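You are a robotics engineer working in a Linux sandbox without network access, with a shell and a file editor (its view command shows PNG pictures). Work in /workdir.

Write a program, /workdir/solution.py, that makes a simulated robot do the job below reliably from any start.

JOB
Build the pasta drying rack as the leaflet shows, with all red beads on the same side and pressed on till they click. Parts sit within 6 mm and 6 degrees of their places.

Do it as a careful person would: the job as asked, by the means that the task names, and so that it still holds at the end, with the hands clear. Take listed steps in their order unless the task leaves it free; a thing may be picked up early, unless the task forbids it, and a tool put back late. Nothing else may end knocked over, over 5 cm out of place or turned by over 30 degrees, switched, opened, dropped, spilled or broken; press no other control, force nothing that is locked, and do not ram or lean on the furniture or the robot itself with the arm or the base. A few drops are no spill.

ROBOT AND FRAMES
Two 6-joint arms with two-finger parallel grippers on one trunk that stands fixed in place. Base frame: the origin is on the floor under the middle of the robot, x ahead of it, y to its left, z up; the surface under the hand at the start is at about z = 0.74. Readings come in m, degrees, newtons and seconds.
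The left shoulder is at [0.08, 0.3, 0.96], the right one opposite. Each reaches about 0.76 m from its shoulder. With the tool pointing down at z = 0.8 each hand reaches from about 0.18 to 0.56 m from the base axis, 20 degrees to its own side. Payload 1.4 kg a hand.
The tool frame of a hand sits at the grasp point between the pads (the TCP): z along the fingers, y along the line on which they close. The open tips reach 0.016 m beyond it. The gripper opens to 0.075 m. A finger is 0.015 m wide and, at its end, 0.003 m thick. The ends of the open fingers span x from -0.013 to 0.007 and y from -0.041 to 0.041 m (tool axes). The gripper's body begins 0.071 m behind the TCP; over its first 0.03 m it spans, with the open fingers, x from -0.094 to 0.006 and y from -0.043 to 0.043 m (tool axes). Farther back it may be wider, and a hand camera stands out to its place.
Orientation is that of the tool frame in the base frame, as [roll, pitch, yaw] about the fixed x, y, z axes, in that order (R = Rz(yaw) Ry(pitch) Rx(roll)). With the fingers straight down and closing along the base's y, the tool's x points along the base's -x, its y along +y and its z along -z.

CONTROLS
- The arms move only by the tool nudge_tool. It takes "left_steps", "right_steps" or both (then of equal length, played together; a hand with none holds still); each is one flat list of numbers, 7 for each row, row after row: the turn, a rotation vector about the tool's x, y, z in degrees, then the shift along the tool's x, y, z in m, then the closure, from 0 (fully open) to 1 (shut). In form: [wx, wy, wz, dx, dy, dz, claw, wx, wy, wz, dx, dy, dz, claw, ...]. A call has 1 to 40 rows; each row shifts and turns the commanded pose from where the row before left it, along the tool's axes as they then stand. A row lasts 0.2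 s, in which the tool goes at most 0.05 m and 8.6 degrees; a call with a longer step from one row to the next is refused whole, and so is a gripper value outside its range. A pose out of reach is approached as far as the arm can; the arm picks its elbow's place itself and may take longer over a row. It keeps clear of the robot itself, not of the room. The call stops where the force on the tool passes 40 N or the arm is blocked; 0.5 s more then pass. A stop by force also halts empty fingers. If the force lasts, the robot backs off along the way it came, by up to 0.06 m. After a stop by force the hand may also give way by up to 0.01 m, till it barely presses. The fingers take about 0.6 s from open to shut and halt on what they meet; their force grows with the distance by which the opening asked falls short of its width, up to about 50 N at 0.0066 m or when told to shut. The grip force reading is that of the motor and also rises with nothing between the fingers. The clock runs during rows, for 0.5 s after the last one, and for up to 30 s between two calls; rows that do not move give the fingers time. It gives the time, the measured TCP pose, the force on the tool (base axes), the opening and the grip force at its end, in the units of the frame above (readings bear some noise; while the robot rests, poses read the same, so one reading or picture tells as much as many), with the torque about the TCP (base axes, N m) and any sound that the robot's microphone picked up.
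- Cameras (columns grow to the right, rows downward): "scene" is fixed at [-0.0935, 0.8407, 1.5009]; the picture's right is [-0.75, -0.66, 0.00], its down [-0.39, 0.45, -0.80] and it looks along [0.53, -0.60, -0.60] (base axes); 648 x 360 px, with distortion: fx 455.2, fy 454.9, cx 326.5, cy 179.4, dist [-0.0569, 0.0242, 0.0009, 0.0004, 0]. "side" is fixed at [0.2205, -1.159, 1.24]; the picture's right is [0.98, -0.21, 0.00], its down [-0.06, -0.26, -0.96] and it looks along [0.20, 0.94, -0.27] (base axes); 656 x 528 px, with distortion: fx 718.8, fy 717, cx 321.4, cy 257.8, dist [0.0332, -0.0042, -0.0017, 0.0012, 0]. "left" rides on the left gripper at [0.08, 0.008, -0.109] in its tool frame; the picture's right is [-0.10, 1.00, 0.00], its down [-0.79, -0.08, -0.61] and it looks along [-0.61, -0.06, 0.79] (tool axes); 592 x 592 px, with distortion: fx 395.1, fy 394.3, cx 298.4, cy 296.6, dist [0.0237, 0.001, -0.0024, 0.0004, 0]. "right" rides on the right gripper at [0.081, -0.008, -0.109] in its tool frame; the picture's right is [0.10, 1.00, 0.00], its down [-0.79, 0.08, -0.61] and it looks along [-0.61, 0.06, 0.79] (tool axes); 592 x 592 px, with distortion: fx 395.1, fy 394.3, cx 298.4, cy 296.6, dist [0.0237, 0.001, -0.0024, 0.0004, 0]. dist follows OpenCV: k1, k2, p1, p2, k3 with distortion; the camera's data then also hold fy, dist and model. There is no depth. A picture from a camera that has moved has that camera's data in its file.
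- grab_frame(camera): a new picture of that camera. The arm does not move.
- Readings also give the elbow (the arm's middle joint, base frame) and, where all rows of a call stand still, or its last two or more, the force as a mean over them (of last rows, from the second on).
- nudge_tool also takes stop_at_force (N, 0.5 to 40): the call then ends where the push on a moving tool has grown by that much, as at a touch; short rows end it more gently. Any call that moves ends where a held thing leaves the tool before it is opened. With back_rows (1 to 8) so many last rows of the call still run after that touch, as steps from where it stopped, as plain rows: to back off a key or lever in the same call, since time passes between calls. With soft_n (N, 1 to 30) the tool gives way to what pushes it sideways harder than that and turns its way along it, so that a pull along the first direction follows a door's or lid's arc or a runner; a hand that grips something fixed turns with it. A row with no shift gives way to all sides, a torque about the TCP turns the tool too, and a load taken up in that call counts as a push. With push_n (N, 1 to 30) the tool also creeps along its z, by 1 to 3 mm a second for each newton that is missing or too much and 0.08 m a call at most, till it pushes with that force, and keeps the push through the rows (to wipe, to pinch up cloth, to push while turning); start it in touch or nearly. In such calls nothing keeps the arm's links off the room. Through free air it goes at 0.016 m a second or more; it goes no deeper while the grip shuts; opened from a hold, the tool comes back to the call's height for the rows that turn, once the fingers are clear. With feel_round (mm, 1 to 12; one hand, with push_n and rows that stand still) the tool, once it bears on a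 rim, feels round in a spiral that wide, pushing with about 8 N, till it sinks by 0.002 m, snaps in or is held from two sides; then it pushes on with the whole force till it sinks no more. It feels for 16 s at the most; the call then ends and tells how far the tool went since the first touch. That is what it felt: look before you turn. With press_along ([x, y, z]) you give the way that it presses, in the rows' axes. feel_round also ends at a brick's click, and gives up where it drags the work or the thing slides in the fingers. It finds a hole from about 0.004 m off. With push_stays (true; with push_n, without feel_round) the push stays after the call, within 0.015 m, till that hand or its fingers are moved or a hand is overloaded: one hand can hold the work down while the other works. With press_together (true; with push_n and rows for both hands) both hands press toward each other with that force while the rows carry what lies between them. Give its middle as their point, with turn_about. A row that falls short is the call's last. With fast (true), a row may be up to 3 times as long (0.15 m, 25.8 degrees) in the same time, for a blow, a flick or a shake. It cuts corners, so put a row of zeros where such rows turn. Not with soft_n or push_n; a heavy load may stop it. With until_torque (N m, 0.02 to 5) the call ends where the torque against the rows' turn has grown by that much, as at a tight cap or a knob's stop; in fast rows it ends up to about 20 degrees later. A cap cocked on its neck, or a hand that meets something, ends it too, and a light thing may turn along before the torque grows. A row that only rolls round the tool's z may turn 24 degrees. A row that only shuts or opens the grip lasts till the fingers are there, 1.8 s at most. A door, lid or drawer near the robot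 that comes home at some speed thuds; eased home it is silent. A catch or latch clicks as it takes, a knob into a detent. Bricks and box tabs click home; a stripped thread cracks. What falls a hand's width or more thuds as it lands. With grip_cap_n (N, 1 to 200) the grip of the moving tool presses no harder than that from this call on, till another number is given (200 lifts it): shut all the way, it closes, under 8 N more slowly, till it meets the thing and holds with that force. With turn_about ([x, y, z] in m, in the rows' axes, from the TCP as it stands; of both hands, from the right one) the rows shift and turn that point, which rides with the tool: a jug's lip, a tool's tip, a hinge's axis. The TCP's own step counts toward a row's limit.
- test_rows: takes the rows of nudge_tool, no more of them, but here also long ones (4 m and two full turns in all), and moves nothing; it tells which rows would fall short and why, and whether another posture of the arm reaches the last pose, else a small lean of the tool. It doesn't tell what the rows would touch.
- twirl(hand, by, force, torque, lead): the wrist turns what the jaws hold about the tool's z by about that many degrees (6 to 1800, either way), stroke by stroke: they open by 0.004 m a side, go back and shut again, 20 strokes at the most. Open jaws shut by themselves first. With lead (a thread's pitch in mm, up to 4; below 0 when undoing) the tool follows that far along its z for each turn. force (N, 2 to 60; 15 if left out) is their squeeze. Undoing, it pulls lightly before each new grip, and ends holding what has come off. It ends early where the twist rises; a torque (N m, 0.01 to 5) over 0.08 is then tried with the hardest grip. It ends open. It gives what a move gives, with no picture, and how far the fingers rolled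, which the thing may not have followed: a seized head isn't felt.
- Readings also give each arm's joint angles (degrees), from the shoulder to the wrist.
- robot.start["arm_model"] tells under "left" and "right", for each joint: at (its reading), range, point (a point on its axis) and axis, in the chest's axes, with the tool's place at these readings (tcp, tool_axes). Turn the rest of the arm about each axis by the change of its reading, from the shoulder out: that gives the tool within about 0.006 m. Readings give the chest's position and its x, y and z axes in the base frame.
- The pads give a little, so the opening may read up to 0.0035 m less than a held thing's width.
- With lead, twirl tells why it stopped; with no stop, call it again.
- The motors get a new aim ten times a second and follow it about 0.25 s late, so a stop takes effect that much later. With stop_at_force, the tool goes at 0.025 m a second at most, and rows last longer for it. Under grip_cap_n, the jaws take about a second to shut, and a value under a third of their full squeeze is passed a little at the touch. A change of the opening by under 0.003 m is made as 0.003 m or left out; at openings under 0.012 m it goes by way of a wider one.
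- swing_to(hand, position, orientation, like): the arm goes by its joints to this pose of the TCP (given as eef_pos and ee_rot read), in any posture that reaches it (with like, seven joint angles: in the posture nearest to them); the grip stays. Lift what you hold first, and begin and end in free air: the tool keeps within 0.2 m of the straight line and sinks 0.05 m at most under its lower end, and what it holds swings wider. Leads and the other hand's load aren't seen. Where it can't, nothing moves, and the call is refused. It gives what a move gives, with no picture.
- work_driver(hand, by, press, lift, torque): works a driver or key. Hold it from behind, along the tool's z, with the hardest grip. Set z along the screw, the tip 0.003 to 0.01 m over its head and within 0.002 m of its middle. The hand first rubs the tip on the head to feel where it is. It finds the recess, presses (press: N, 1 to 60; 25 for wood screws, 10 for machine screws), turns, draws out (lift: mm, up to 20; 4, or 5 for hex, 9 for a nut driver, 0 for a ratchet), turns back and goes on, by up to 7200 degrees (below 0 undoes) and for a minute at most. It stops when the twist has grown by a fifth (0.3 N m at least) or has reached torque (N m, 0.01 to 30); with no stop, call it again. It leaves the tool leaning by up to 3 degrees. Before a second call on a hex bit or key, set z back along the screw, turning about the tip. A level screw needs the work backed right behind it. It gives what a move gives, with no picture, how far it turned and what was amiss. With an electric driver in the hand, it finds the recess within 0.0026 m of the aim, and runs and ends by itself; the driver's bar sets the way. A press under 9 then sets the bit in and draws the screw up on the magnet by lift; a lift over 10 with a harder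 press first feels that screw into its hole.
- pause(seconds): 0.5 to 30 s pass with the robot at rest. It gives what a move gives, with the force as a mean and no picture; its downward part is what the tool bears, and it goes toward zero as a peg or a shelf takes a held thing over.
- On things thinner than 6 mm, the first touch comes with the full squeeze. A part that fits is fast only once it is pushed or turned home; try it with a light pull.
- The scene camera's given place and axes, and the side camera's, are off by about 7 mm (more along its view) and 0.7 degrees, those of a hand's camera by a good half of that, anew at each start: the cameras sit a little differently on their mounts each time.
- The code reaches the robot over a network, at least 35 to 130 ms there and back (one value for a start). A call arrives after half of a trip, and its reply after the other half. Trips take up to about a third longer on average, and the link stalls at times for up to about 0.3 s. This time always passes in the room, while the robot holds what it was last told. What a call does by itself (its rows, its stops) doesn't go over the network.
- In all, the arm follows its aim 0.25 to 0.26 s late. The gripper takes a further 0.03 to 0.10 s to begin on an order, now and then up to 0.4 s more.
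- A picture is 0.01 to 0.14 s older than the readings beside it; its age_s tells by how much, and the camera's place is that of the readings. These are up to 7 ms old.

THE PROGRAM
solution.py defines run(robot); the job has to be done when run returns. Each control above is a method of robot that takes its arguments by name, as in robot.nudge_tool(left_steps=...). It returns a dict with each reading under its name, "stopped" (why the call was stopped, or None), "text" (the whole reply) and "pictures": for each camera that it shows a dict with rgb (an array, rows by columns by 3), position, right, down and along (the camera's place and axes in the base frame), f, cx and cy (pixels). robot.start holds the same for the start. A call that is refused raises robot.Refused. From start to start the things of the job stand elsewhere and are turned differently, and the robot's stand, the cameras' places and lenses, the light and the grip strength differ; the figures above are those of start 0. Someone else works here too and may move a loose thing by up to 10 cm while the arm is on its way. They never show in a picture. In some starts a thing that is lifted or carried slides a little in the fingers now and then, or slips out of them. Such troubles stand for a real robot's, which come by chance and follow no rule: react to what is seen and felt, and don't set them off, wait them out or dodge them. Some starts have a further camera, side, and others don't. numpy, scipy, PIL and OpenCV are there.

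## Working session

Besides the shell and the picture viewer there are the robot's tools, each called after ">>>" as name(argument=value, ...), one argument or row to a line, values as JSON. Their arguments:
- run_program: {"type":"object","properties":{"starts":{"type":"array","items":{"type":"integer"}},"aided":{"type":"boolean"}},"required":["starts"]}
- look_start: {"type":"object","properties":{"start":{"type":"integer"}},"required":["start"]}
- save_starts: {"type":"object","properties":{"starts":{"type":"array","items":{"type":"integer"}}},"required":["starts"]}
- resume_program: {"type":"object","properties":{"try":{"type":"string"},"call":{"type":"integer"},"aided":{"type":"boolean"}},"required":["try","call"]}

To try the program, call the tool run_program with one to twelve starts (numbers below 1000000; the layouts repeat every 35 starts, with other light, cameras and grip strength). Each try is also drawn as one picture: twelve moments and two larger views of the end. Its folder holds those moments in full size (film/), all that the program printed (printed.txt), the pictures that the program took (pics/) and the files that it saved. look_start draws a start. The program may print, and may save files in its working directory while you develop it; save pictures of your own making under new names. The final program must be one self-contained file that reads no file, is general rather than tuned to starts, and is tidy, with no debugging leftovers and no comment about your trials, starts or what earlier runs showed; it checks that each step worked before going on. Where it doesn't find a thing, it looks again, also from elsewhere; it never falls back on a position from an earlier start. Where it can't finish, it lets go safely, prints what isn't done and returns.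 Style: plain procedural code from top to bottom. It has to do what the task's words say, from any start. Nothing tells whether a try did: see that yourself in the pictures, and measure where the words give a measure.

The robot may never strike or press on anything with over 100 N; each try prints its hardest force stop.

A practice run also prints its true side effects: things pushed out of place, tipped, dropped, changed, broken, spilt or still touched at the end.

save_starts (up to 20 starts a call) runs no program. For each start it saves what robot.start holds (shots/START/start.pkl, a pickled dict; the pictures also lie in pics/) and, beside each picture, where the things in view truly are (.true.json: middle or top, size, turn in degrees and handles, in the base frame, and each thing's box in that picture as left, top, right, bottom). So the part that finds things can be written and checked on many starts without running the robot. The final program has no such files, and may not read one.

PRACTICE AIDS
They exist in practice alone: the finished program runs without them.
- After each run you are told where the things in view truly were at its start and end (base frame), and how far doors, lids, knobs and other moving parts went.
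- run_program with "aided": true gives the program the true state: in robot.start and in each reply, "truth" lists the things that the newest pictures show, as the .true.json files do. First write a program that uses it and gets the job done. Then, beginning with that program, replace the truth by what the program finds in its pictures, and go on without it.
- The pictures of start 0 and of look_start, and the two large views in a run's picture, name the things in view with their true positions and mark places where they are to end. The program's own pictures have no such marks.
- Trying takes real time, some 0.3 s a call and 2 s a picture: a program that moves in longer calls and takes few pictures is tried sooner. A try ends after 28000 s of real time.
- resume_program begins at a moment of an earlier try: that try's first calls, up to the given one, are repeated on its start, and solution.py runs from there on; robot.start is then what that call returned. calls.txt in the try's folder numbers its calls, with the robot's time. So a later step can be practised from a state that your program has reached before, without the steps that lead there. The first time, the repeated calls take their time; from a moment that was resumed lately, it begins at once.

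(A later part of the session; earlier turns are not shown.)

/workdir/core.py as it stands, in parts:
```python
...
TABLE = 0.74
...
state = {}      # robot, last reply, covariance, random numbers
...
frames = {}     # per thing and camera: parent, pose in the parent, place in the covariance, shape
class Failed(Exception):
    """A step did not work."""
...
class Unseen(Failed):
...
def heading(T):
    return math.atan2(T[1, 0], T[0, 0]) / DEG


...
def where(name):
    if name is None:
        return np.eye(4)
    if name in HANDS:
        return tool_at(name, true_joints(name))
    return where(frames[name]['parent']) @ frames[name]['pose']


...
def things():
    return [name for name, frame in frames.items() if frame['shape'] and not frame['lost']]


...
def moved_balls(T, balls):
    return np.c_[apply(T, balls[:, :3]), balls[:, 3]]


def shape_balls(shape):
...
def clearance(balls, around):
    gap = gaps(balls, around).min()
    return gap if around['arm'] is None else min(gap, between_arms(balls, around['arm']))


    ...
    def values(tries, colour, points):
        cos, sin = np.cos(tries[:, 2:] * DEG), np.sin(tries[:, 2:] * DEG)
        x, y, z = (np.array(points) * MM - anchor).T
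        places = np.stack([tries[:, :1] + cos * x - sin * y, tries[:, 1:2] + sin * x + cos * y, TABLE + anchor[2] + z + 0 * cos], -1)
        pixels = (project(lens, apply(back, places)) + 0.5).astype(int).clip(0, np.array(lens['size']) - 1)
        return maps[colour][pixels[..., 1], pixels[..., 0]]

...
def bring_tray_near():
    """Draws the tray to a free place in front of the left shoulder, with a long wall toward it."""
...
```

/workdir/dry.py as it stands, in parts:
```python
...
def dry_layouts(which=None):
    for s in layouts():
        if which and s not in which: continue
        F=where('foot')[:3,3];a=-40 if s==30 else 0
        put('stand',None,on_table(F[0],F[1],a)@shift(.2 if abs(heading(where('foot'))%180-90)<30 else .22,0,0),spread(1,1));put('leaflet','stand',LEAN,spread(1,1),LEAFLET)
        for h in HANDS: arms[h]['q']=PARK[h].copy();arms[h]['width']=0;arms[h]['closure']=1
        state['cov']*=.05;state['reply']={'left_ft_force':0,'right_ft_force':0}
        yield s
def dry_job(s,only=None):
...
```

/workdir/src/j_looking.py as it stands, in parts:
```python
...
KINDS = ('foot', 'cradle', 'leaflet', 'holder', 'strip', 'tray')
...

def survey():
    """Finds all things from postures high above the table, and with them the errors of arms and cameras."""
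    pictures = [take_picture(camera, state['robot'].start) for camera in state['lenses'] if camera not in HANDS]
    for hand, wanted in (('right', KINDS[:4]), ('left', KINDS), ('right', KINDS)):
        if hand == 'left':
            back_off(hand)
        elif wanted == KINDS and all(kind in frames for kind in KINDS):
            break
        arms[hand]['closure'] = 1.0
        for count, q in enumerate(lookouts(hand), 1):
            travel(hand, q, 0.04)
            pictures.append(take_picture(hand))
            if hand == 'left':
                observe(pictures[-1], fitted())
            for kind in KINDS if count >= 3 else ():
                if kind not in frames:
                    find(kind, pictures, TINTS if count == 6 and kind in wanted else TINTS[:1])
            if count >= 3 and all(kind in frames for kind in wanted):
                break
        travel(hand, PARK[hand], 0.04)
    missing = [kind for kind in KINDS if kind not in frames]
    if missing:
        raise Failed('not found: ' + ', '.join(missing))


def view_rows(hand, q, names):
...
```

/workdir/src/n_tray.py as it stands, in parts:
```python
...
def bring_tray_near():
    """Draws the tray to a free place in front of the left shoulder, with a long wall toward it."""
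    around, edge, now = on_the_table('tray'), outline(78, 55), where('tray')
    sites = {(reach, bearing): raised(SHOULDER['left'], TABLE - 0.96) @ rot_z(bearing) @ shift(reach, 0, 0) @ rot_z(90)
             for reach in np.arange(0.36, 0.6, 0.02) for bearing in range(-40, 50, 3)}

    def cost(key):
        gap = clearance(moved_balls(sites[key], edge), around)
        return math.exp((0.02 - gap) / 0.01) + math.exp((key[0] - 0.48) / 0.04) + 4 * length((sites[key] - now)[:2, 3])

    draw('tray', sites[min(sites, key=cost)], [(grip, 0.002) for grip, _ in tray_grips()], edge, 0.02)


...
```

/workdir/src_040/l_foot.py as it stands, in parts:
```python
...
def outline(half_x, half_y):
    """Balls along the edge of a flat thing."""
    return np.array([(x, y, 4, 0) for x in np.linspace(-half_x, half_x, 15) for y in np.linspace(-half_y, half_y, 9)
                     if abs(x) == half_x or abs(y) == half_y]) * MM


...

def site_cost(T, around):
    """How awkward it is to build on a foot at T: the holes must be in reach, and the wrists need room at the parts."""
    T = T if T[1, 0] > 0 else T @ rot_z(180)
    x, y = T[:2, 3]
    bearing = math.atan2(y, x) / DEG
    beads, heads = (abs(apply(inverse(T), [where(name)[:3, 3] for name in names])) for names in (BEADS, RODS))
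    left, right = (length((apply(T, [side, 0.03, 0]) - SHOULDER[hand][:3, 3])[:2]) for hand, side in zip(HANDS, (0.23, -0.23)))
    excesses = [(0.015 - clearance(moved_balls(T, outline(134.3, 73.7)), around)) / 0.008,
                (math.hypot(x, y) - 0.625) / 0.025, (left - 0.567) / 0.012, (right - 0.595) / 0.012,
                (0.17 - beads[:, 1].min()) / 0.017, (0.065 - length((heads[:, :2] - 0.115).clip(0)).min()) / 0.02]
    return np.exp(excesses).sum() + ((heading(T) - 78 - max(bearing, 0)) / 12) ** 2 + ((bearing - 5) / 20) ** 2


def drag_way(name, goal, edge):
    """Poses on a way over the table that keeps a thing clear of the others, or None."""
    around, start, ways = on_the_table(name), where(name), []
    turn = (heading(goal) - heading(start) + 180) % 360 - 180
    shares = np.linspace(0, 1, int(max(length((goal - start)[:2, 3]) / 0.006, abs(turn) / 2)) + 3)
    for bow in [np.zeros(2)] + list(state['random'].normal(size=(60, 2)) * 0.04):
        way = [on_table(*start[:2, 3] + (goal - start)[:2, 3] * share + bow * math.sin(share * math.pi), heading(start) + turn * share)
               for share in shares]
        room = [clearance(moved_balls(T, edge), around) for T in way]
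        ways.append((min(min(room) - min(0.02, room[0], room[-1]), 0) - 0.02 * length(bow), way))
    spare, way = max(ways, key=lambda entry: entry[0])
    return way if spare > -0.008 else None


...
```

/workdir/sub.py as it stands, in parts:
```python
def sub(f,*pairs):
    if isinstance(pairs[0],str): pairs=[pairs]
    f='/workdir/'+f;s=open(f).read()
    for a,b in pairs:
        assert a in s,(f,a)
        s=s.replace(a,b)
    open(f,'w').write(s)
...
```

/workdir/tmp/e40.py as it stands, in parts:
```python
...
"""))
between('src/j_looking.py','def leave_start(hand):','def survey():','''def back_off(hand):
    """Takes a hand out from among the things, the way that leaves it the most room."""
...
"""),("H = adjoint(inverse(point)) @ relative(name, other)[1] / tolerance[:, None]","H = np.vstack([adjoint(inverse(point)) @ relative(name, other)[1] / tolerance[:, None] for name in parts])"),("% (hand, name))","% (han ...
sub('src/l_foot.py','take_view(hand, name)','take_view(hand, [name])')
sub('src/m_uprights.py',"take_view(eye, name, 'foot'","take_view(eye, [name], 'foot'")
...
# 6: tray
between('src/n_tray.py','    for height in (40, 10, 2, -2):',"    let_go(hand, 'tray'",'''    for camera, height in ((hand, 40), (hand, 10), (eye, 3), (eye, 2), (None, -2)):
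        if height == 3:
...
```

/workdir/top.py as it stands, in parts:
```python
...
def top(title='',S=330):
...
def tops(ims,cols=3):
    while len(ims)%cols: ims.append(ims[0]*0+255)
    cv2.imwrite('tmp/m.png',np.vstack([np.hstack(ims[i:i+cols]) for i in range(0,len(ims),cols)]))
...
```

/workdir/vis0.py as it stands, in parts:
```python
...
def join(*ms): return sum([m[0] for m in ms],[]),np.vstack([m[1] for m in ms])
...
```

```bash
cd /workdir; cat top.py | head -120; cat > tmp/lay.py <<'E'
import json,glob,numpy as np,math
for s in range(34):
    th={}
    for ss in (s,s+35,s+70,s+105):
        for f in glob.glob('shots/%d/pics/*.true.json'%ss):
            for t in json.load(open(f))['things']:
                th.setdefault(t['name'],{})[tuple(np.round(t['centre'],2))]=t
        if th: break
    if 'end bead' not in th: print(s,'nobeads',list(th));continue
    b=np.array([t['centre'][:2] for t in th['end bead'].values()])
    if len(b)<2: print(s,'few');continue
    u=np.linalg.svd(b-b.mean(0))[2][0]; u*=np.sign(u[1]); n=np.array([u[1],-u[0]])
    out='%2d nb%d row dir %4.0f d %.3f |'%(s,len(b),math.degrees(math.atan2(u[1],u[0])),b.mean(0)@n)
    for k in ('pasta rack foot','flour tray','rack upright','drying rod'):
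        if k in th:
            c=np.mean([t['centre'][:2] for t in th[k].values()],0)
            out+=' %s (%.2f %.2f)[%.2f %.2f]'%(k.split()[-1][:3],*c,(c-b.mean(0))@n,(c-b.mean(0))@u)
    print(out)
E
python tmp/lay.py
```

```text
from dry import *
def top(title='',S=330):
    im=np.full((int(.85*S),int(1.35*S),3),255,np.uint8)
    px=lambda p:(int((.75-p[1])*S),int((.95-p[0])*S))
    for x in np.arange(.2,.95,.1): cv2.line(im,px((x,.75)),px((x,-.6)),(230,230,230))
    for y in np.arange(-.5,.75,.1): cv2.line(im,px((.1,y)),px((.95,y)),(230,230,230) if abs(y)>.01 else (180,180,180))
    for n in things():
        col={'r':(0,140,200),'b':(0,0,255),'t':(200,100,0),'u':(0,120,0)}.get(n[0],(60,60,60))
        for part in solids(frames[n]['shape']):
            P=apply(where(n),part['middle']+part['half']*np.array(list(itertools.product((-1,1),repeat=3))))
            cv2.polylines(im,[cv2.convexHull(np.array([px(p) for p in P]))],True,col,1)
    for y in(.3,-.3): cv2.circle(im,px((.1,y)),4,(0,0,0),-1)
    cv2.putText(im,str(title),(5,18),0,.6,(0,0,0),2);return im
def tops(ims,cols=3):
    while len(ims)%cols: ims.append(ims[0]*0+255)
    cv2.imwrite('tmp/m.png',np.vstack([np.hstack(ims[i:i+cols]) for i in range(0,len(ims),cols)]))
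if __name__=='__main__': tops([top(s) for s in dry_layouts([int(x) for x in sys.argv[1:]])])
 0 nb6 row dir   84 d 0.380 | foo (0.60 0.10)[0.21 0.01] tra (0.58 0.59)[0.14 0.49] upr (0.57 0.34)[0.15 0.24] rod (0.45 -0.21)[0.09 -0.32]
 1 nb6 row dir   81 d 0.378 | foo (0.58 -0.01)[0.20 0.02] tra (0.50 0.49)[0.04 0.51] upr (0.51 0.27)[0.08 0.28] rod (0.53 -0.31)[0.19 -0.29]
 2 nb6 row dir   87 d 0.377 | foo (0.58 0.12)[0.20 0.05] tra (0.56 0.54)[0.15 0.47] upr (0.55 0.34)[0.15 0.28] rod (0.53 -0.24)[0.16 -0.31]
 3 nb6 row dir   83 d 0.374 | foo (0.56 0.04)[0.18 -0.07] tra (0.51 0.50)[0.07 0.37] upr (0.58 0.30)[0.16 0.19] rod (0.50 -0.29)[0.15 -0.41]
 4 nb6 row dir   86 d 0.314 | foo (0.52 0.12)[0.19 0.02] tra (0.44 0.55)[0.09 0.45] upr (0.48 0.36)[0.14 0.26] rod (0.52 -0.24)[0.22 -0.33]
 5 nb6 row dir   87 d 0.389 | foo (0.57 0.11)[0.18 -0.01] tra (0.62 0.55)[0.21 0.44] upr (0.53 0.36)[0.12 0.25] rod (0.52 -0.22)[0.15 -0.34]
 6 nb6 row dir   92 d 0.337 | foo (0.54 0.04)[0.21 -0.02] tra (0.47 0.56)[0.15 0.50] upr (0.55 0.30)[0.22 0.24] rod (0.43 -0.27)[0.08 -0.33]
 7 nb6 row dir   94 d 0.399 | foo (0.60 0.06)[0.21 -0.12] tra (0.52 0.59)[0.17 0.41] upr (0.58 0.36)[0.21 0.18] rod (0.49 -0.21)[0.08 -0.39]
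 8 nb6 row dir   99 d 0.482 | foo (0.67 0.02)[0.18 -0.03] tra (0.56 0.45)[0.13 0.41] upr (0.64 0.26)[0.19 0.21] rod (0.56 -0.31)[0.02 -0.34]
 9 nb6 row dir   93 d 0.273 | foo (0.51 0.10)[0.24 -0.05] tra (0.48 0.59)[0.24 0.44] upr (0.47 0.35)[0.21 0.19] rod (0.36 -0.19)[0.07 -0.34]
10 nb6 row dir   91 d 0.335 | foo (0.51 0.14)[0.17 -0.02] tra (0.61 0.61)[0.28 0.45] upr (0.53 0.39)[0.20 0.22] rod (0.53 -0.20)[0.20 -0.36]
11 nb6 row dir   97 d 0.390 | foo (0.51 0.15)[0.14 -0.08] tra (0.39 0.60)[0.07 0.39] upr (0.54 0.44)[0.20 0.21] rod (0.52 -0.18)[0.10 -0.40]
12 nb6 row dir   94 d 0.305 | foo (0.48 -0.07)[0.17 -0.12] tra (0.41 0.40)[0.13 0.36] upr (0.49 0.19)[0.19 0.14] rod (0.44 -0.39)[0.11 -0.43]
13 nb6 row dir   93 d 0.406 | foo (0.61 0.10)[0.20 -0.11] tra (0.64 0.56)[0.25 0.34] upr (0.58 0.36)[0.19 0.15] rod (0.54 -0.24)[0.12 -0.45]
14 nb6 row dir   82 d 0.387 | foo (0.59 -0.00)[0.20 -0.09] tra (0.51 0.44)[0.06 0.34] upr (0.61 0.25)[0.18 0.17] rod (0.48 -0.29)[0.13 -0.39]
15 nb6 row dir   82 d 0.343 | foo (0.49 -0.05)[0.15 0.02] tra (0.54 0.43)[0.13 0.51] upr (0.52 0.22)[0.15 0.30] rod (0.48 -0.39)[0.19 -0.31]
16 nb6 row dir   92 d 0.392 | foo (0.60 -0.06)[0.20 -0.02] tra (0.51 0.44)[0.13 0.49] upr (0.53 0.22)[0.14 0.27] rod (0.56 -0.37)[0.15 -0.32]
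17 nb6 row dir   80 d 0.345 | foo (0.52 -0.07)[0.17 -0.05] tra (0.46 0.42)[0.04 0.42] upr (0.56 0.18)[0.18 0.21] rod (0.55 -0.39)[0.27 -0.36]
18 nb6 row dir   83 d 0.311 | foo (0.51 0.09)[0.19 0.00] tra (0.60 0.57)[0.22 0.49] upr (0.50 0.38)[0.14 0.28] rod (0.49 -0.23)[0.20 -0.32]
19 nb6 row dir   87 d 0.359 | foo (0.59 -0.00)[0.23 -0.06] tra (0.52 0.51)[0.14 0.45] upr (0.57 0.33)[0.20 0.27] rod (0.59 -0.30)[0.25 -0.35]
20 nb6 row dir   86 d 0.414 | foo (0.59 0.06)[0.17 -0.01] tra (0.49 0.55)[0.04 0.48] upr (0.54 0.31)[0.11 0.24] rod (0.50 -0.25)[0.10 -0.32]
21 nb6 row dir   96 d 0.320 | foo (0.51 -0.01)[0.18 0.01] tra (0.40 0.43)[0.12 0.46] upr (0.55 0.25)[0.26 0.26] rod (0.51 -0.34)[0.15 -0.33]
22 nb6 row dir   89 d 0.359 | foo (0.53 0.00)[0.17 -0.02] tra (0.52 0.46)[0.15 0.43] upr (0.57 0.24)[0.21 0.22] rod (0.45 -0.31)[0.09 -0.34]
23 nb6 row dir   88 d 0.396 | foo (0.59 0.04)[0.19 -0.16] tra (0.56 0.60)[0.14 0.40] upr (0.61 0.35)[0.20 0.15] rod (0.54 -0.24)[0.15 -0.44]
24 nb6 row dir   97 d 0.393 | foo (0.61 0.04)[0.21 -0.00] tra (0.50 0.54)[0.17 0.50] upr (0.59 0.33)[0.23 0.28] rod (0.55 -0.30)[0.12 -0.33]
25 nb6 row dir   84 d 0.325 | foo (0.51 0.06)[0.18 0.04] tra (0.38 0.55)[-0.01 0.51] upr (0.42 0.29)[0.06 0.26] rod (0.43 -0.29)[0.14 -0.32]
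26 nb6 row dir   92 d 0.359 | foo (0.54 0.07)[0.18 0.00] tra (0.46 0.52)[0.11 0.45] upr (0.55 0.30)[0.20 0.24] rod (0.56 -0.29)[0.19 -0.35]
27 nb6 row dir   89 d 0.403 | foo (0.58 0.09)[0.18 -0.14] tra (0.43 0.53)[0.01 0.30] upr (0.60 0.28)[0.19 0.05] rod (0.52 -0.21)[0.12 -0.44]
28 nb6 row dir   82 d 0.308 | foo (0.53 0.09)[0.20 -0.06] tra (0.43 0.50)[0.05 0.33] upr (0.53 0.33)[0.17 0.17] rod (0.44 -0.22)[0.15 -0.39]
29 nb6 row dir   83 d 0.360 | foo (0.56 0.14)[0.18 -0.09] tra (0.62 0.61)[0.18 0.39] upr (0.61 0.38)[0.20 0.16] rod (0.50 -0.15)[0.16 -0.38]
30 nb6 row dir   47 d 0.304 | foo (0.50 -0.19)[0.19 0.08] tra (0.77 0.17)[0.14 0.52] upr (0.57 0.03)[0.09 0.28] rod (0.26 -0.46)[0.20 -0.29]
31 nb6 row dir   89 d 0.472 | foo (0.63 -0.02)[0.16 -0.01] tra (0.73 0.50)[0.25 0.50] upr (0.64 0.24)[0.16 0.25] rod (0.58 -0.35)[0.12 -0.34]
32 nb6 row dir  103 d 0.345 | foo (0.51 0.04)[0.16 -0.05] tra (0.64 0.45)[0.38 0.32] upr (0.54 0.27)[0.25 0.17] rod (0.48 -0.26)[0.06 -0.34]
33 nb6 row dir   85 d 0.342 | foo (0.50 0.06)[0.15 -0.10] tra (0.51 0.49)[0.12 0.33] upr (0.56 0.29)[0.19 0.14] rod (0.51 -0.28)[0.19 -0.44]
```

```bash
cd /workdir; cat dry.py | head -120; cat sub.py; cat t16.py
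```

```text
"""Runs the steps without a robot, to test the planning."""
from dev import *
def at(hand,q): arms[hand]['q']=q-joint_errors(hand,q-joint_errors(hand,q))
core.glide=lambda hand,path:at(hand,path[-1])
def settle_(hand,goal,tol,point=np.eye(4),tries=0): at(hand,joints_for(hand,goal@inverse(point))[0]);return True
core.settle=settle_
def fingers(hand,w): arms[hand]['width']=w;arms[hand]['closure']=1-w/.075
core.set_fingers=fingers
core.pinch=lambda hand,name,w:fingers(hand,w)
core.look=lambda *a:[]
core.checkpoint=lambda *a:None
LOG=[]
core.log=lambda *a:LOG.append(a)
_travel=core.travel
def travel_(hand,*a):
    if not held(hand): arms[hand]['width']=(1-arms[hand]['closure'])*.075
    _travel(hand,*a)
core.travel=travel_
core.press_on=lambda rod:True;core.gauge_rods=lambda n:None
_miss=core.miss_of
def miss_(name,T,point=np.eye(4)):
    m=_miss(name,T,point)
    if frames[name].get('bars')==2 and frames[name]['parent']=='foot': frames[name]['pose']=inverse(where(frames[name]['parent']))@rod_place(frames[name]['hole']);return m*0
    return m
core.miss_of=miss_
core.doubt=lambda *a:np.zeros(6)
_lg=core.let_go
def lg(hand,name,parent,*a):
    _lg(hand,name,parent,*a)
    if 'upright' in name: frames[name]['pose'][2,3]=.018
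core.let_go=lg
VIEWS=[False]
_tv=core.take_view
def tv(hand,*a,**k):
    if VIEWS[0]: return _tv(hand,*a,**k)
    if len(a)>1: at(hand,PARK[hand])
core.take_view=tv
def dry_layouts(which=None):
    for s in layouts():
        if which and s not in which: continue
        F=where('foot')[:3,3];a=-40 if s==30 else 0
        put('stand',None,on_table(F[0],F[1],a)@shift(.2 if abs(heading(where('foot'))%180-90)<30 else .22,0,0),spread(1,1));put('leaflet','stand',LEAN,spread(1,1),LEAFLET)
        for h in HANDS: arms[h]['q']=PARK[h].copy();arms[h]['width']=0;arms[h]['closure']=1
        state['cov']*=.05;state['reply']={'left_ft_force':0,'right_ft_force':0}
        yield s
def dry_job(s,only=None):
    out=[];t=time.time()
    steps=[('F',core.set_up_foot,()),('U',core.fit_upright,(-1,)),('U',core.fit_upright,(1,)),('T',core.place_tray,(3.5,3.5))]+[('R',core.fit_rod,(i,)) for i in range(6)]+[('B',core.fit_bead,(i,)) for i in range(6)]
    for tag,f,a in steps:
        if only and tag not in only: continue
        LOG.clear()
        try: f(*a);err=''
        except Failed as e:
            err='!'+[x.name for x in traceback.extract_tb(e.__traceback__)][-2][:9]+':'+str(e)[:9]
            if tag in 'FU': out.append(tag+err);break
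            for h in HANDS:
                if held(h): frames[held(h)]['lost']=True;frames[[n for n in frames if frames[n]['parent']==h and frames[n]['shape']][0]]['parent']=None
                at(h,PARK[h]);arms[h]['way out']=None
            if tag=='R':
                n=rod_in(a[0]) or max((n for n in RODS if 'hole' not in frames[n]),key=lambda n:where(n)[1,3]);frames[n]['bars']=2;put(n,'foot',inverse(where('foot'))@rod_place(a[0]),spread(1,1));frames[n]['hole']=a[0]
            if tag=='B':
                n=max((n for n in BEADS if frames[n]['parent'] not in RODS),key=lambda n:where(n)[1,3]);r=rod_in(a[0]);put(n,r,inverse(where(r))@bead_place(r),spread(1,1))
        c=[x[1] for x in LOG if x[0]=='choose']
        if tag=='F': out.append('(%.2f %.2f %d)'%(*where('foot')[:2,3],heading(where('foot'))%180))
        out.append(tag+('/'.join('%.1f'%x for x in c) +str([x[1] for x in LOG if x[0]=='tilt']) if tag=='T' else '%.0f'%max(c) if c else '-')+'h'*any(x[0]=='spin' and x[2]==HALFWAY for x in LOG)+err)
    print(s,' '.join(out),'%.0fs'%(time.time()-t),flush=True)
if __name__=='__main__':
    which=[int(x) for x in sys.argv[2:]]
    for s in dry_layouts(which): dry_job(s,sys.argv[1])
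def sub(f,*pairs):
    if isinstance(pairs[0],str): pairs=[pairs]
    f='/workdir/'+f;s=open(f).read()
    for a,b in pairs:
        assert a in s,(f,a)
        s=s.replace(a,b)
    open(f,'w').write(s)
def between(f,a,b,new):
    f='/workdir/'+f;s=open(f).read();i=s.index(a);j=s.index(b,i+1) if b else len(s);open(f,'w').write(s[:i]+new+s[j:])
"""offline survey on logged pictures: t16.py RUN ..."""
from dev import *
import glob
for run in sys.argv[1:]:
    end=[int(l.split()[0]) for l in open(f'runs/{run}/out.txt') if 'CK' in l][0]
    ns=sorted(n for n in (int(f.split('/')[-1][:-4]) for f in glob.glob(f'runs/{run}/looks/*.pkl')) if n<=end)
    P=[load_look(run,n) for n in ns];load_look(run,0);t=time.time()
    L=[];core.log=lambda *a:L.append(a);out=[]
    for i in range(4,len(P)+1):
        set_posture(P[i-1]['posture'])
        if P[i-1]['camera'][0]=='l': observe(P[i-1],fitted())
        for kind in KINDS:
            if kind not in frames:
                L.clear()
                if find(kind,P[:i]): out.append('%s@%d t%d %.2f'%(kind,i,len(L)-1,L[-1][2])+str(L[-1][3][:2]))
    print(run,len(P),' '.join(out),[k for k in KINDS if k not in frames],'%.0fs'%(time.time()-t),flush=True)
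```

```bash
cd /workdir; cat src/m_uprights.py src/o_rods.py
```

```text
# ---------------------------------------------------------------- the uprights

def socket(side):
    """The seat in the foot's right socket (-1) or left one (1)."""
    return shift(math.copysign(SOCKET * MM, side * where('foot')[1, 0]), 0, PLATE_TOP * MM)


def socket_poses(side, flip, grip):
    seat = where('foot') @ socket(side) @ rot_z(flip)
    return [seat @ grip, seat @ grip @ BACK, raised(seat, 0.06) @ grip]


def upright_grips():
    """Grips with their widths and costs: on the crossbar from above, and from either face for an upright that lies flat."""
    for turn, along, pitch in itertools.product((90, -90), np.arange(0, 0.1, 0.015), range(10, 91, 10)):
        yield shift(0, 0, 0.217) @ rot_z(turn) @ shift(-along, 0, 0) @ rot_y(180 - pitch), 0.016, along * 25
    for face, turn, pitch in itertools.product((90, -90), range(0, 360, 90), range(-30, 61, 10)):
        for y, z in ((-40, 215), (40, 215)) if turn % 180 else ((0, 130), (0, 165)):
            tips = shift(0, y * MM, z * MM) @ rot_y(face) @ rot_z(turn) @ shift(0, 0, (0.08 * abs(pitch) - 3.5) * MM)
            yield tips @ rot_y(180 - pitch) @ shift(0, 0, -0.015), 0.0296, 8


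def take_upright(side):
    """Takes the upright that was meant for this socket before, or else a new one."""
    options, names = [], [name for name in UPRIGHTS if frames[name].get('socket') == side]
    for name, hand, (grip, width, cost), flip in itertools.product(names or [name for name in UPRIGHTS if 'socket' not in frames[name]],
                                                                   HANDS, upright_grips(), (0, 180)):
        poses = [where(name) @ grip, where(name) @ grip @ BACK, raised(where(name), 0.05) @ grip]
        poses += socket_poses(side, flip, grip)
        stretch = length((poses[-1] - SHOULDER[hand])[:2, 3])
        options.append((cost + math.exp((stretch - 0.68) / 0.03), hand, poses, (name, hand, grip, width)))
    name, hand, grip, width = choose(options, 0.036 if where(name)[2, 2] > 0.9 else 0.05)
    approach(hand, name, grip, width + 0.02, spread([2, 0.8, 2], [1, 3, 1]))
    pinch(hand, name, width)
    clasp(hand, name, grip, True)
    frames[name]['socket'] = side
    slide(hand, holding(name, where(name) @ shift(0, 0, 0.05) if where(name)[2, 2] > 0.9 else raised(where(name), 0.05)))
    watch([hand], name)
    return name


def press_down(hand, name):
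    """Presses a held upright straight down for a moment. A soft arm that is only sent lower also pushes sideways."""
    commands = []
    for force in (1, 3, 5, 6, 3, 0):
        arms[hand]['load'] = frames[name]['pose'][:3, 3], np.array([0, 0, force])
        commands.append(friction(hand, arms[hand]['q'])[0])
    bear(hand, name)
    send({hand: commands})


def fit_upright(side):
    """Stands an upright in a socket."""
    name = in_hand(UPRIGHTS) or take_upright(side)
    hand = carrier(name)
    eye, grip, opening = OTHER[hand], inverse(frames[name]['pose']), arms[hand]['width'] + 0.02
    seat = socket(side) @ rot_z(choose([(0, hand, socket_poses(side, flip, grip), flip) for flip in (0, 180)], opening))

    def above(height):
        return where('foot') @ seat @ shift(0, 0, height * MM)

    go(hand, holding(name, above(60)), [holding(name, above(0)) @ BACK])
    take_view(eye, [name], 'foot', np.eye(4), spread([1, 1, 3], 2), [holding(name, above(0)) @ BACK])
    watch([eye, hand], name, 'foot')
    arms[hand]['way out'] = holding(name, above(60))
    slide(hand, holding(name, above(45)), 0.005)
    for height in (42, 37, 32, 26, 12, 0, -6):
        if height > 20:
            settle(hand, above(height), spread([0.6, 0.6, 1.5], 1), frames[name]['pose'])
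        else:
            slide(hand, holding(name, above(height)), 0.004)
        if height < 30 and miss_of(name, above(max(height, 0)))[2] > (3 if height > 20 else 6):
            log('  pressing', miss_of(name, above(0)).round(1))
            press_down(hand, name)
        watch([eye], name, 'foot')
        log(' ', height, miss_of(name, above(0)).round(1))
        if miss_of(name, above(max(height, 0)))[2] > 9:
            raise Failed('the %s is caught on its socket' % name)
    if miss_of(name, above(0))[2] > 4:
        raise Failed('the %s does not go down' % name)
    let_go(hand, name, 'foot', opening, where(hand) @ BACK)
    set_play(name, spread(0.5, [1, 1, 1.5]))
    loosen(name, 1)
    withdraw(hand)
    watch([eye, hand], name, 'foot')
    miss = miss_of(name, above(0))
    log('upright', miss.round(1))
    if abs(miss).max() > 3.5:
        raise Failed('the %s does not stand in its socket' % name)
    insist(name, 'foot', seat, spread(0.3, 0.5))
    set_play(name, spread(0.15, [0.5, 0.8, 0.5]))


# ---------------------------------------------------------------- the rods

TIP = shift(ROD_TIP * MM, 0, 0)
HOME = ROD_TIP - HEAD_HALF      # how far the tip lies beyond the first crossbar's outer face in the end
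HALFWAY, NEAR_SECOND, THROUGH = 88, 188, 228       # where the grip may be changed, and before and in the second crossbar


def bars():
    """The right upright and the left one."""
    return sorted(UPRIGHTS, key=lambda name: where(name)[1, 3])


def hole(upright, index):
    """The mouth of a hole on a crossbar's right face, in the upright's frame, with x leading in. Hole 0 is farthest."""
    leftward = where(upright)[1, 0] > 0
    return rot_z(0 if leftward else 180) @ shift(-BAR_HALF * MM, HOLES[index] * MM, HOLE_HEIGHT * MM)


def rod_place(index, depth=HOME):
    """The pose of a rod whose tip is so many mm in, on the line through two holes."""
    first, second = (where(name) @ hole(name, index) for name in bars())
    x = unit(second[:3, 3] - first[:3, 3])
    y = unit(np.cross(first[:3, 2], x))
    return pose(np.c_[x, y, np.cross(x, y)], first[:3, 3]) @ shift((depth - ROD_TIP) * MM, 0, 0)


def rod_in(index):
    """The rod that is meant for a hole."""
    return next((name for name in RODS if frames[name].get('hole') == index), None)


def bead_on(rod):
    return next((name for name in BEADS if frames[name]['parent'] == rod), None)


def depth_of(name):
    return HOME + miss_of(name, rod_place(frames[name]['hole']))[0]


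def rod_at(name, depth):
    return rod_place(frames[name]['hole'], depth) @ rot_x(frames[name]['spin'])


def tie_rods():
    """Takes in that rods lie in the holes that they have gone through, however the crossbars have swayed."""
    for name in things():
        passed, place = frames[name].get('bars'), frames[name]['place']
        if passed == 2 and not carrier(name):
            state['cov'][place, place] += np.diag(spread([0, 10, 10], [0, 3, 3]) ** 2)
        for upright in bars()[:passed] if passed else ():
            middle = hole(upright, frames[name]['hole']) @ shift(BAR_HALF * MM, 0, -0.3 * MM)
            along = (inverse(where(name)) @ where(upright) @ middle)[0, 3]
            insist(name, upright, middle, spread([1e3, 0.5, 0.5], 1e4), shift(along, 0, 0))


def shaken(times):
    """Allows for the rack and its parts having been pushed about."""
    loosen('foot', times * 0.4)
    for name in UPRIGHTS + [rod for rod in RODS if frames[rod]['parent'] == 'foot']:
        loosen(name, times)


def lay_rod(name, depth, unsure):
    """Takes in that a rod lies in its two holes, at a depth that is so many mm unsure."""
    put(name, 'foot', inverse(where('foot')) @ rod_place(frames[name]['hole'], depth), spread([unsure, 0, 0], 0))
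    set_play(name, spread([1.5, 0, 0], 0))
    tie_rods()


def threading(index, last):
    """For each spin of the hand about the rod: the rod's poses on its way in, up to a depth."""
    places = [rod_place(index, depth) for depth in (-35, last / 2, last)]
    return {spin: [T @ rot_x(spin) for T in places] for spin in range(-120, 11, 10)}


def rod_grip(pitch, spin=0, along=-3):
    return rot_x(spin) @ shift(along * MM, 0, 0.003) @ rot_y(180 - pitch)


def pitch_cost(pitch):
    """A steep hand has room, but from too far behind its camera sees the rod's head in place of its shaft."""
    return abs(pitch - 30) / 40 + max(0, pitch - 35) / 8


def grasp_rod(name, grip):
    approach('right', name, grip, 0.033, spread([1.2, 1, 1.2], [1.5, 2, 1]))
    pinch('right', name, 0.023 if grip[0, 3] < HEAD_HALF * MM else 0.012)
    clasp('right', name, grip, False)
    insist(name, 'right', inverse(grip) @ TIP, spread([50, 1, 50], 50), TIP)


def take_rod(index):
    """Takes a rod by its head, or by its shaft where the head lies too near the trunk."""
    options, loose = [], [rod_in(index)] if rod_in(index) else [name for name in RODS if 'hole' not in frames[name]]
    for last, along, extra in ((THROUGH, -3, 0), (HALFWAY, -3, 2), (HALFWAY, 80, 2.5), (HALFWAY, 120, 3)):
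        ways = threading(index, last)
        for name, pitch, spin in itertools.product(loose, range(-25, 51, 5), ways):
            grip, T = rod_grip(pitch, 0, along), where(name)
            poses = [T @ grip, T @ grip @ BACK, raised(T, 0.04) @ grip] + [U @ grip for U in ways[spin]]
            options.append((extra + pitch_cost(pitch) - T[1, 3], 'right', poses, (name, grip)))
    name, grip = choose(options, 0.033)
    grasp_rod(name, grip)
    frames[name].update(hole=index, bars=0)
    slide('right', raised(where('right'), 0.04))
    watch(['right'], name)


def next_bar(name):
    return bars()[min(frames[name]['bars'], 1)]


def view_tip(name, anew=False):
    """Takes the left camera to where it sees a held rod's tip and the next hole."""
    ahead = [holding(name, rod_at(name, depth)) for depth in np.linspace(depth_of(name) - 25, HOME, 5)]
    arms['left']['closure'] = 1.0
    take_view('left', [name], next_bar(name), TIP, spread([1.5, 0.5, 0.5], 1), ahead, anew)


def look_at_tip_anew(name):
    view_tip(name, True)
    look(['left'], [name, next_bar(name)], False)


def check_rod(name, pushed):
    """Looks at a held rod and the next hole. Before a push, it looks from more sides till the tip's place is sure."""
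    rubbed = max(pushed, 0.25 * frames[name]['bars'])
    loosen(name, 0.4 * rubbed)
    shaken(rubbed)
    watch(HANDS[::-1], name, next_bar(name))
    for _ in range(0 if pushed else 2):
        log('  doubt', (doubt(name, next_bar(name), TIP)[1:3] / MM).round(1))
        if length(doubt(name, next_bar(name), TIP)[1:3]) > 0.75 * MM:
            look_at_tip_anew(name)


def enter_hole(name, depth):
    enter('right', name, TIP, lambda: rod_at(name, depth) @ TIP, lambda pushed: check_rod(name, pushed), look_at_tip_anew)


def advance(name, depth, new_view=False):
    slide('right', holding(name, rod_at(name, depth)), 0.006)
    if new_view:
        view_tip(name)
    check_rod(name, 0.7)
    log('  at', depth, miss_of(name, rod_at(name, depth) @ TIP, TIP).round(1))
    if length(miss_of(name, rod_at(name, depth))[:3]) > 13:
        raise Failed('the %s is stuck' % name)


def leave_rod(name):
    """Lets go of a rod that is through one crossbar or both."""
    depth, passed = min(HOME, depth_of(name)), frames[name]['bars']
    way_out = shift(*-where(name)[:3, 0] * 0.04) @ where('right') if passed == 2 else where('right') @ BACK
    let_go('right', name, bars()[0], 0.033, way_out)
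    if passed == 2:
        lay_rod(name, depth, 1.5)
    else:
        set_play(name, spread([2, 0.5, 0.5], [0, 3, 3]), shift((ROD_TIP - depth + BAR_HALF) * MM, 0, 0))
        loosen(name, 2)
    withdraw('right')


def start_rod(name):
    """Puts a held rod through the first crossbar, and leaves it there if the grip does not suit the rest of the way."""
    by_head = inverse(frames[name]['pose'])[0, 3] < 2 * HEAD_HALF * MM
    frames[name]['spin'], last = choose([(extra, 'right', [holding(name, T) for T in way], (spin, last))
                                         for last, extra in ((HALFWAY, 2), (THROUGH, 0))[:1 + by_head]
                                         for spin, way in threading(frames[name]['hole'], last).items()], 0.033)
    log('spin', frames[name]['spin'], last)
    before = holding(name, rod_at(name, -35))
    go('right', before, [holding(name, rod_at(name, depth)) for depth in (last / 2, last)])
    view_tip(name)
    check_rod(name, 1)
    arms['right']['way out'] = before
    enter_hole(name, 0)
    advance(name, 30)
    advance(name, HALFWAY)
    frames[name]['bars'] = 1
    if last == HALFWAY:
        leave_rod(name)


def retake_rod(name):
    """Takes the head of a rod that hangs in the first crossbar, and brings the rod into line."""
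    watch(HANDS[::-1], name)
    frames[name]['spin'] = miss_of(name, rod_place(frames[name]['hole']))[3]
    places = [where(name), rod_at(name, NEAR_SECOND), rod_at(name, THROUGH)]
    grips = [(pitch_cost(pitch), rod_grip(pitch, spin)) for pitch in range(20, 71, 5) for spin in range(-90, 91, 10)]
    grasp_rod(name, choose([(cost, 'right', [places[0] @ grip @ BACK] + [T @ grip for T in places], grip)
                            for cost, grip in grips], 0.033, [name]))
    view_tip(name)
    check_rod(name, 0.5)
    slide('right', holding(name, where(name) @ shift(min(0, NEAR_SECOND - depth_of(name)) * MM, 0, 0)), 0.004)
    advance(name, depth_of(name))


def finish_rod(name):
    """Puts a rod that is through the first crossbar through the second one, and leaves it there."""
    if not carrier(name):
        retake_rod(name)
    advance(name, NEAR_SECOND, True)
    enter_hole(name, 2 * SOCKET)
    frames[name]['bars'] = 2
    around, fingers = obstacles('right'), hand_balls(arms['right']['width'])
    ends = {depth: holding(name, rod_at(name, depth)) for depth in range(THROUGH, HOME + 3)}
    advance(name, max([THROUGH - 5] + [depth for depth, T in ends.items()
                                       if joints_for('right', T)[1] > 1 and gaps(moved_balls(T, fingers), around).min() > -0.003]))
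    leave_rod(name)


def head_grips():
    """The tool's poses on the head of a rod in the rack, in the rod's frame."""
    return [rot_x(spin) @ shift(-0.009, 0, 0.002) @ rot_y(180 - pitch) for pitch in range(40, 91, 5) for spin in range(-150, 31, 10)]


def gauge_rods(names):
    """Looks at the heads of rods in the rack. As a head can be taken for its own far side, it tries several depths for each."""
    shaken(1)
    take_view('right', names, bars()[0], np.eye(4), spread([0.5, 3, 3], 5))
    depths = {name: depth_of(name) for name in names}
    watch(['right'], bars()[0])
    picture = take_picture('right')
    for name in names:
        before, trials = snapshot(), []
        for depth in range(HOME - 2, HOME - 35, -5):
            restore(before)
            lay_rod(name, depth, 2.5)
            share = overall(observe(picture, [name]))
            trials.append((share - 0.001 * abs(depth_of(name) - depths[name]), snapshot()))
        restore(max(trials, key=lambda trial: trial[0])[1])


def push_home(name, beyond):
    """Pushes a rod's head toward the crossbar with the fingertips, aiming so many mm beyond its place."""
    def tool_for(grip, depth):
        return rod_place(frames[name]['hole'], HOME + depth - HEAD_HALF) @ shift(*-apply(grip, [-0.002, 0, 0.016])) @ grip

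    clear = min(-40, depth_of(name) - HOME - 30)
    grip = choose([(press_cost('right', tool_for(grip, 0), where(name)[:3, 0]), 'right', [tool_for(grip, 0), tool_for(grip, clear)], grip)
                   for grip in head_grips()], 0.004, [name])
    arms['right']['closure'] = 0.95
    go('right', tool_for(grip, clear), [tool_for(grip, 0)])
    watch(['right'], bars()[0])
    arms['right']['way out'] = tool_for(grip, clear)
    slide('right', tool_for(grip, beyond), 0.004)
    withdraw('right')
    lay_rod(name, HOME - 1, 5)


def push_rods_home():
    """Pushes back the rods without a bead that stand out, as they creep while the rack is worked on."""
    names = [name for name in RODS if frames[name]['parent'] == 'foot' and not bead_on(name)]
    for beyond, allowed in ((3, 6), (5, 7), (7, 8), (None, 11)):
        gauge_rods(names)
        log('home', *['%.0f' % (HOME - depth_of(name)) for name in sorted(names, key=lambda name: frames[name]['hole'])])
        out = sorted((name for name in names if depth_of(name) < HOME - allowed), key=depth_of)
        if not out:
            return
        for name in out if beyond else ():
            push_home(name, beyond)
    raise Failed('the %s does not go home' % out[0])


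def fit_rod(index):
    """Threads a rod through both crossbars."""
    if not in_hand(RODS) and not (rod_in(index) and frames[rod_in(index)]['bars']):
        take_rod(index)
    name = rod_in(index)
    if frames[name]['bars'] == 0:
        start_rod(name)
    if frames[name]['bars'] == 1:
        finish_rod(name)
    push_rods_home()
```

```bash
cd /workdir; python - <<'E'
from sub import *
sub('src/j_looking.py',"""        raise Failed('not found: ' + ', '.join(missing))
""","""        raise Failed('not found: ' + ', '.join(missing))
    mark_table()
""")
sub('src/j_looking.py',"""def survey():
""","""def mark_table():
    \"\"\"Notes the part of the table that lies between the things. Where it ends beyond them is not known.\"\"\"
    points = np.vstack([moved_balls(where(name), shape_balls(frames[name]['shape'][:1])) for name in KINDS])
    state['table'] = cv2.convexHull(points[points[:, 2] < TABLE + 0.04, :2].astype(np.float32))


def survey():
""")
sub('src/l_foot.py',"""def site_cost(T, around):""","""def room_at_site(T, edge, around):
    \"\"\"How far a flat thing at T is from the others, or its middle from where the table may end.\"\"\"
    return min(clearance(moved_balls(T, edge), around), cv2.pointPolygonTest(state['table'], tuple(T[:2, 3]), True) + 0.005)


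def site_cost(T, around):""")
sub('src/l_foot.py',"clearance(moved_balls(T, outline(134.3, 73.7)), around)","room_at_site(T, outline(134.3, 73.7), around)")
sub('src/l_foot.py',"room = [clearance(moved_balls(T, edge), around) for T in way]","room = [room_at_site(T, edge, around) for T in way]")
sub('src/n_tray.py',"gap = clearance(moved_balls(sites[key], edge), around)","gap = room_at_site(sites[key], edge, around)")
sub('src/n_tray.py',"np.arange(0.36, 0.6, 0.02) for bearing in range(-40, 50, 3)","np.arange(0.36, 0.64, 0.02) for bearing in range(-40, 50, 2)")
sub('dry.py',"        yield s\n","        core.mark_table()\n        yield s\n")
E
./build.sh; sed -n 1,76p src/d_shapes.py; (timeout 500 python t4.py FUT 30 25 27 31 32 2>&1 | tail -20)
```

```text
# ---------------------------------------------------------------- shapes (given in mm)
# A shape is a list of parts. A part has edges (two ends, the normals of two faces, whether it is a
# crease) and, if it is a solid, the planes of its convex hull and a block around it.

def solid(corners, is_round=False, crease=60):
    corners = np.array(corners, float) * MM
    hull, edges = ConvexHull(corners), []
    for face, ends in enumerate(hull.simplices):
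        for skip, neighbour in enumerate(hull.neighbors[face]):
            a, b = hull.equations[face, :3], hull.equations[neighbour, :3]
            if neighbour > face and a @ b < 1 - 1e-7:
                edges.append(np.r_[corners[np.delete(ends, skip)].ravel(), a, b, a @ b < math.cos(crease * DEG)])
    low, high = corners.min(0), corners.max(0)
    return {'edges': np.array(edges), 'planes': np.unique(hull.equations.round(7), axis=0),
            'middle': (low + high) / 2, 'half': (high - low) / 2, 'round': is_round}


def slab(x, y, levels):
    """A solid with a rectangular section around x, y; levels are (z, half length, half width)."""
    return solid([(x + i * a, y + j * b, z) for z, a, b in levels for i in (-1, 1) for j in (-1, 1)])


def block(x, y, half_x, half_y, low, high):
    return slab(x, y, [(low, half_x, half_y), (high, half_x, half_y)])


def circle(x, radius, y=0, z=0):
    return [(x, y + radius * math.cos(a), z + radius * math.sin(a)) for a in np.arange(24) * math.pi / 12]


def turned(profile):
    """A solid turned about the x axis; the profile is a list of (x, radius)."""
    return solid([point for x, radius in profile for point in circle(x, radius)], True, 50)


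def rim(corners, normal):
    """A closed line on a face, such as the mouth of a hole."""
    corners = np.array(corners, float) * MM
    return {'edges': np.array([np.r_[a, b, normal, normal, 1] for a, b in zip(corners, np.roll(corners, -1, 0))])}


def rectangle(x, half_x, half_y, z):
    return rim([(x + i * half_x, j * half_y, z) for i, j in ((1, 1), (1, -1), (-1, -1), (-1, 1))], [0, 0, 1])


SOCKET, SOCKET_TOP, PLATE_TOP = 105, 52, 18
HOLES, HOLE_HEIGHT, BAR_HALF = (-100, -60, -20, 20, 60, 100), 215, 8
ROD_TIP, HEAD_HALF, BEAD_HALF = 250, 10, 10.5

FOOT = [slab(0, 0, [(0, 134.3, 73.7), (16.8, 134.3, 73.7), (PLATE_TOP, 133.1, 72.5)])]
FOOT += [block(x, 0, 19.3, 26.2, PLATE_TOP, SOCKET_TOP) for x in (-SOCKET, SOCKET)]
FOOT += [rectangle(x, 10, 16.7, SOCKET_TOP) for x in (-SOCKET, SOCKET)]
UPRIGHT = [block(0, 0, 7.8, 14.8, 0, 200.2), block(0, 0, BAR_HALF, 118, 200.2, 229.8)]
UPRIGHT += [rim(circle(side * BAR_HALF, 6.5, y, HOLE_HEIGHT), [side, 0, 0]) for y in HOLES for side in (-1, 1)]
ROD = [turned([(-HEAD_HALF, 6.8), (-5.5, 11.4), (9.3, 11.4), (HEAD_HALF, 10.7)]),
       turned([(HEAD_HALF, 5.9), (ROD_TIP - 1.2, 5.9), (ROD_TIP - 0.2, 4.9)])]
BEAD = [turned([(-10.3, 7), (-5.6, 11.4), (9.9, 11.4), (BEAD_HALF, 10.8)]), rim(circle(10, 6.2), [1, 0, 0])]
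TRAY = [dict(block(0, 0, 78, 55, 0, 18), edges=np.zeros((0, 13))),
        rim([(math.copysign(72, math.cos(a)) + 6 * math.cos(a), math.copysign(49, math.sin(a)) + 6 * math.sin(a), 18)
             for a in np.add.outer(np.arange(4) * 90, [1, 30, 60, 89]).ravel() * DEG], [0, 0, 1])]
HOLDER = [block(0, 0, 61.8, 59.7, 0, 11.5)] + [block(x, 0, 16.8, 23.6, 11.5, 36) for x in (-32, 32)]
CRADLE = [block(0, 0, 90.5, 120.5, 0, 4)] + [block(x, 0, 6, 120.5, 4, 20) for x in (-80, 80)]
STRIP = [block(0, 0, 160, 18, 0, 5)] + [block(0, y, 156, 2, 5, 8) for y in (-10, 10)]
LEAFLET = [block(0.5, 0, 0.5, 209.5, 2, 301), dict(block(90, 0, 89, 209.5, 2, 200), edges=np.zeros((0, 13)))]

FINGER = ((16, -6, 3), (7, -11, 4), (0, -15, 6), (-10, -23, 9), (-20, -31, 13), (-30, -40, 16), (-40, -50, 20),
          (-48, -66, 23), (-56, -94, 26), (-71, -94, 26))       # z, least x and thickness, in the tool's frame
HAND_BODY = [block(-44, 0, 52, 46, -110, -67), block(-44, 0, 33, 33, -200, -110)]
FINGERS = {side: [solid([(x, side * y, z) for z, least, thick in levels for x in (least - 2, 8) for y in (-1, thick + 2)])
                  for levels in (FINGER[:7], FINGER[6:])] for side in (-1, 1)}


def solids(shape):
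    return [part for part in shape if 'planes' in part]


25 (0.55 0.04 82) F1 U0 U0 T0.7/0.2[0] 21s
27 (0.59 0.06 83) F5 U1 U0 T1.3/0.7[8] 15s
 options 15
  gap -0.006 at 2 ball -250 room 21 [-23.  45. 109. -23. -14.  12.] [0.53 0.07 0.76] [ 0.57 -0.51 -0.64]
  gap -0.006 at 2 ball -250 room 2 [-24.  49. 102. -19. -14.  12.] [0.54 0.06 0.76] [ 0.57 -0.51 -0.64]
  gap -0.006 at 2 ball -252 room 21 [-17.  51.  96. -14. -20.  18.] [0.57 0.09 0.76] [ 0.55 -0.53 -0.64]
30 stopped
31 (0.63 -0.01 87) F1 U2 U0 T4.0/7.7/2.3/1.7[16] 28s
32 (0.58 0.03 82) F2 U1 U0 T2.3/0.5[0] 18s
```

```bash
cd /workdir; timeout 500 python t16.py 040_start17 040_start65 2>&1 | tail
```

```text
040_start17 20 foot@4 t0 0.73[ 0.52 -0.08] cradle@4 t1 0.60[ 0.56 -0.39] leaflet@4 t1 0.82[ 0.73 -0.1 ] holder@4 t0 0.69[0.56 0.18] strip@4 t0 0.91[0.35 0.01] tray@5 t0 0.61[0.46 0.42] [] 9s
040_start65 10 foot@4 t0 0.80[ 0.5 -0.2] holder@4 t0 0.84[0.57 0.02] strip@4 t0 0.90[ 0.31 -0.12] tray@4 t0 0.72[0.77 0.16] leaflet@5 t2 0.76[0.99 0.42] ['cradle'] 35s
```

```bash
cd /workdir; head -30 runs/040_start65/out.txt | cut -c1-150; cat > tmp/a.py <<'E'
import sys;sys.path.insert(0,'/workdir')
from top import *
ims=[]
for s in dry_layouts([30]):
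    ims.append(top(s,450))
    dry_job(s,'FU')
    im=top(s,450);S=450
    px=lambda p:(int((.75-p[1])*S),int((.95-p[0])*S))
    cv2.polylines(im,[np.array([px(p) for p in state['table'][:,0]])],True,(255,0,255),1)
    def dr(name,goal,*a):
        print(goal[:2,3],heading(goal));cv2.polylines(im,[cv2.convexHull(np.array([px(p) for p in moved_balls(goal,outline(78,55))]))],True,(0,200,200),1)
    core.draw=dr;core.bring_tray_near()
    ims.append(im)
tops(ims,2)
E
python tmp/a.py
```

```text
0 STEP 0 survey
6 guess foot 0.8 [ 0.5  -0.2   0.74]
6 guess cradle 0.55 
6 guess leaflet 0.98 [ 0.55 -0.43  0.74]
6 guess holder 0.86 [0.57 0.02 0.74]
6 guess strip 0.92 [ 0.31 -0.12  0.74]
6 guess tray 0.7 [0.77 0.16 0.74]
8 guess cradle 0.55 
10 guess cradle 0.55 
12 guess cradle 0.67 [ 0.26 -0.47  0.74]
21 CK step 0 t=66 cpu=9
21 STEP 1 set_up_foot
21 site 13395.39 3.97 [ 0.53 -0.21] 78
21 choose 3.3 128
25   look r foot:0.73/264 d0.3/0.0
27   look r foot:0.71/282 d0.1/0.0
29   look r foot:0.69/300 d0.0/0.0
30   width 0.0385
34   look r foot:0.78/264 d1.8/0.8
34 site 11.17 3.94 [ 0.53 -0.21] 78
34 choose 0.6 158
37   look r foot:0.79/267 d0.2/0.0
39   look r foot:0.82/285 d0.2/0.1
41   look r foot:0.75/304 d0.1/0.0
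42   width 0.0385
46   look r foot:0.76/268 d0.5/0.7
46 site 8.27 3.92 [ 0.53 -0.21] 78
46 choose 0.6 150
49   look r foot:0.76/265 d0.2/0.0
51   look r foot:0.79/284 d0.3/0.0
30 (0.53 -0.21 77) F3 U7 U1 11s
[0.44 0.04] 55.99999999999999
```

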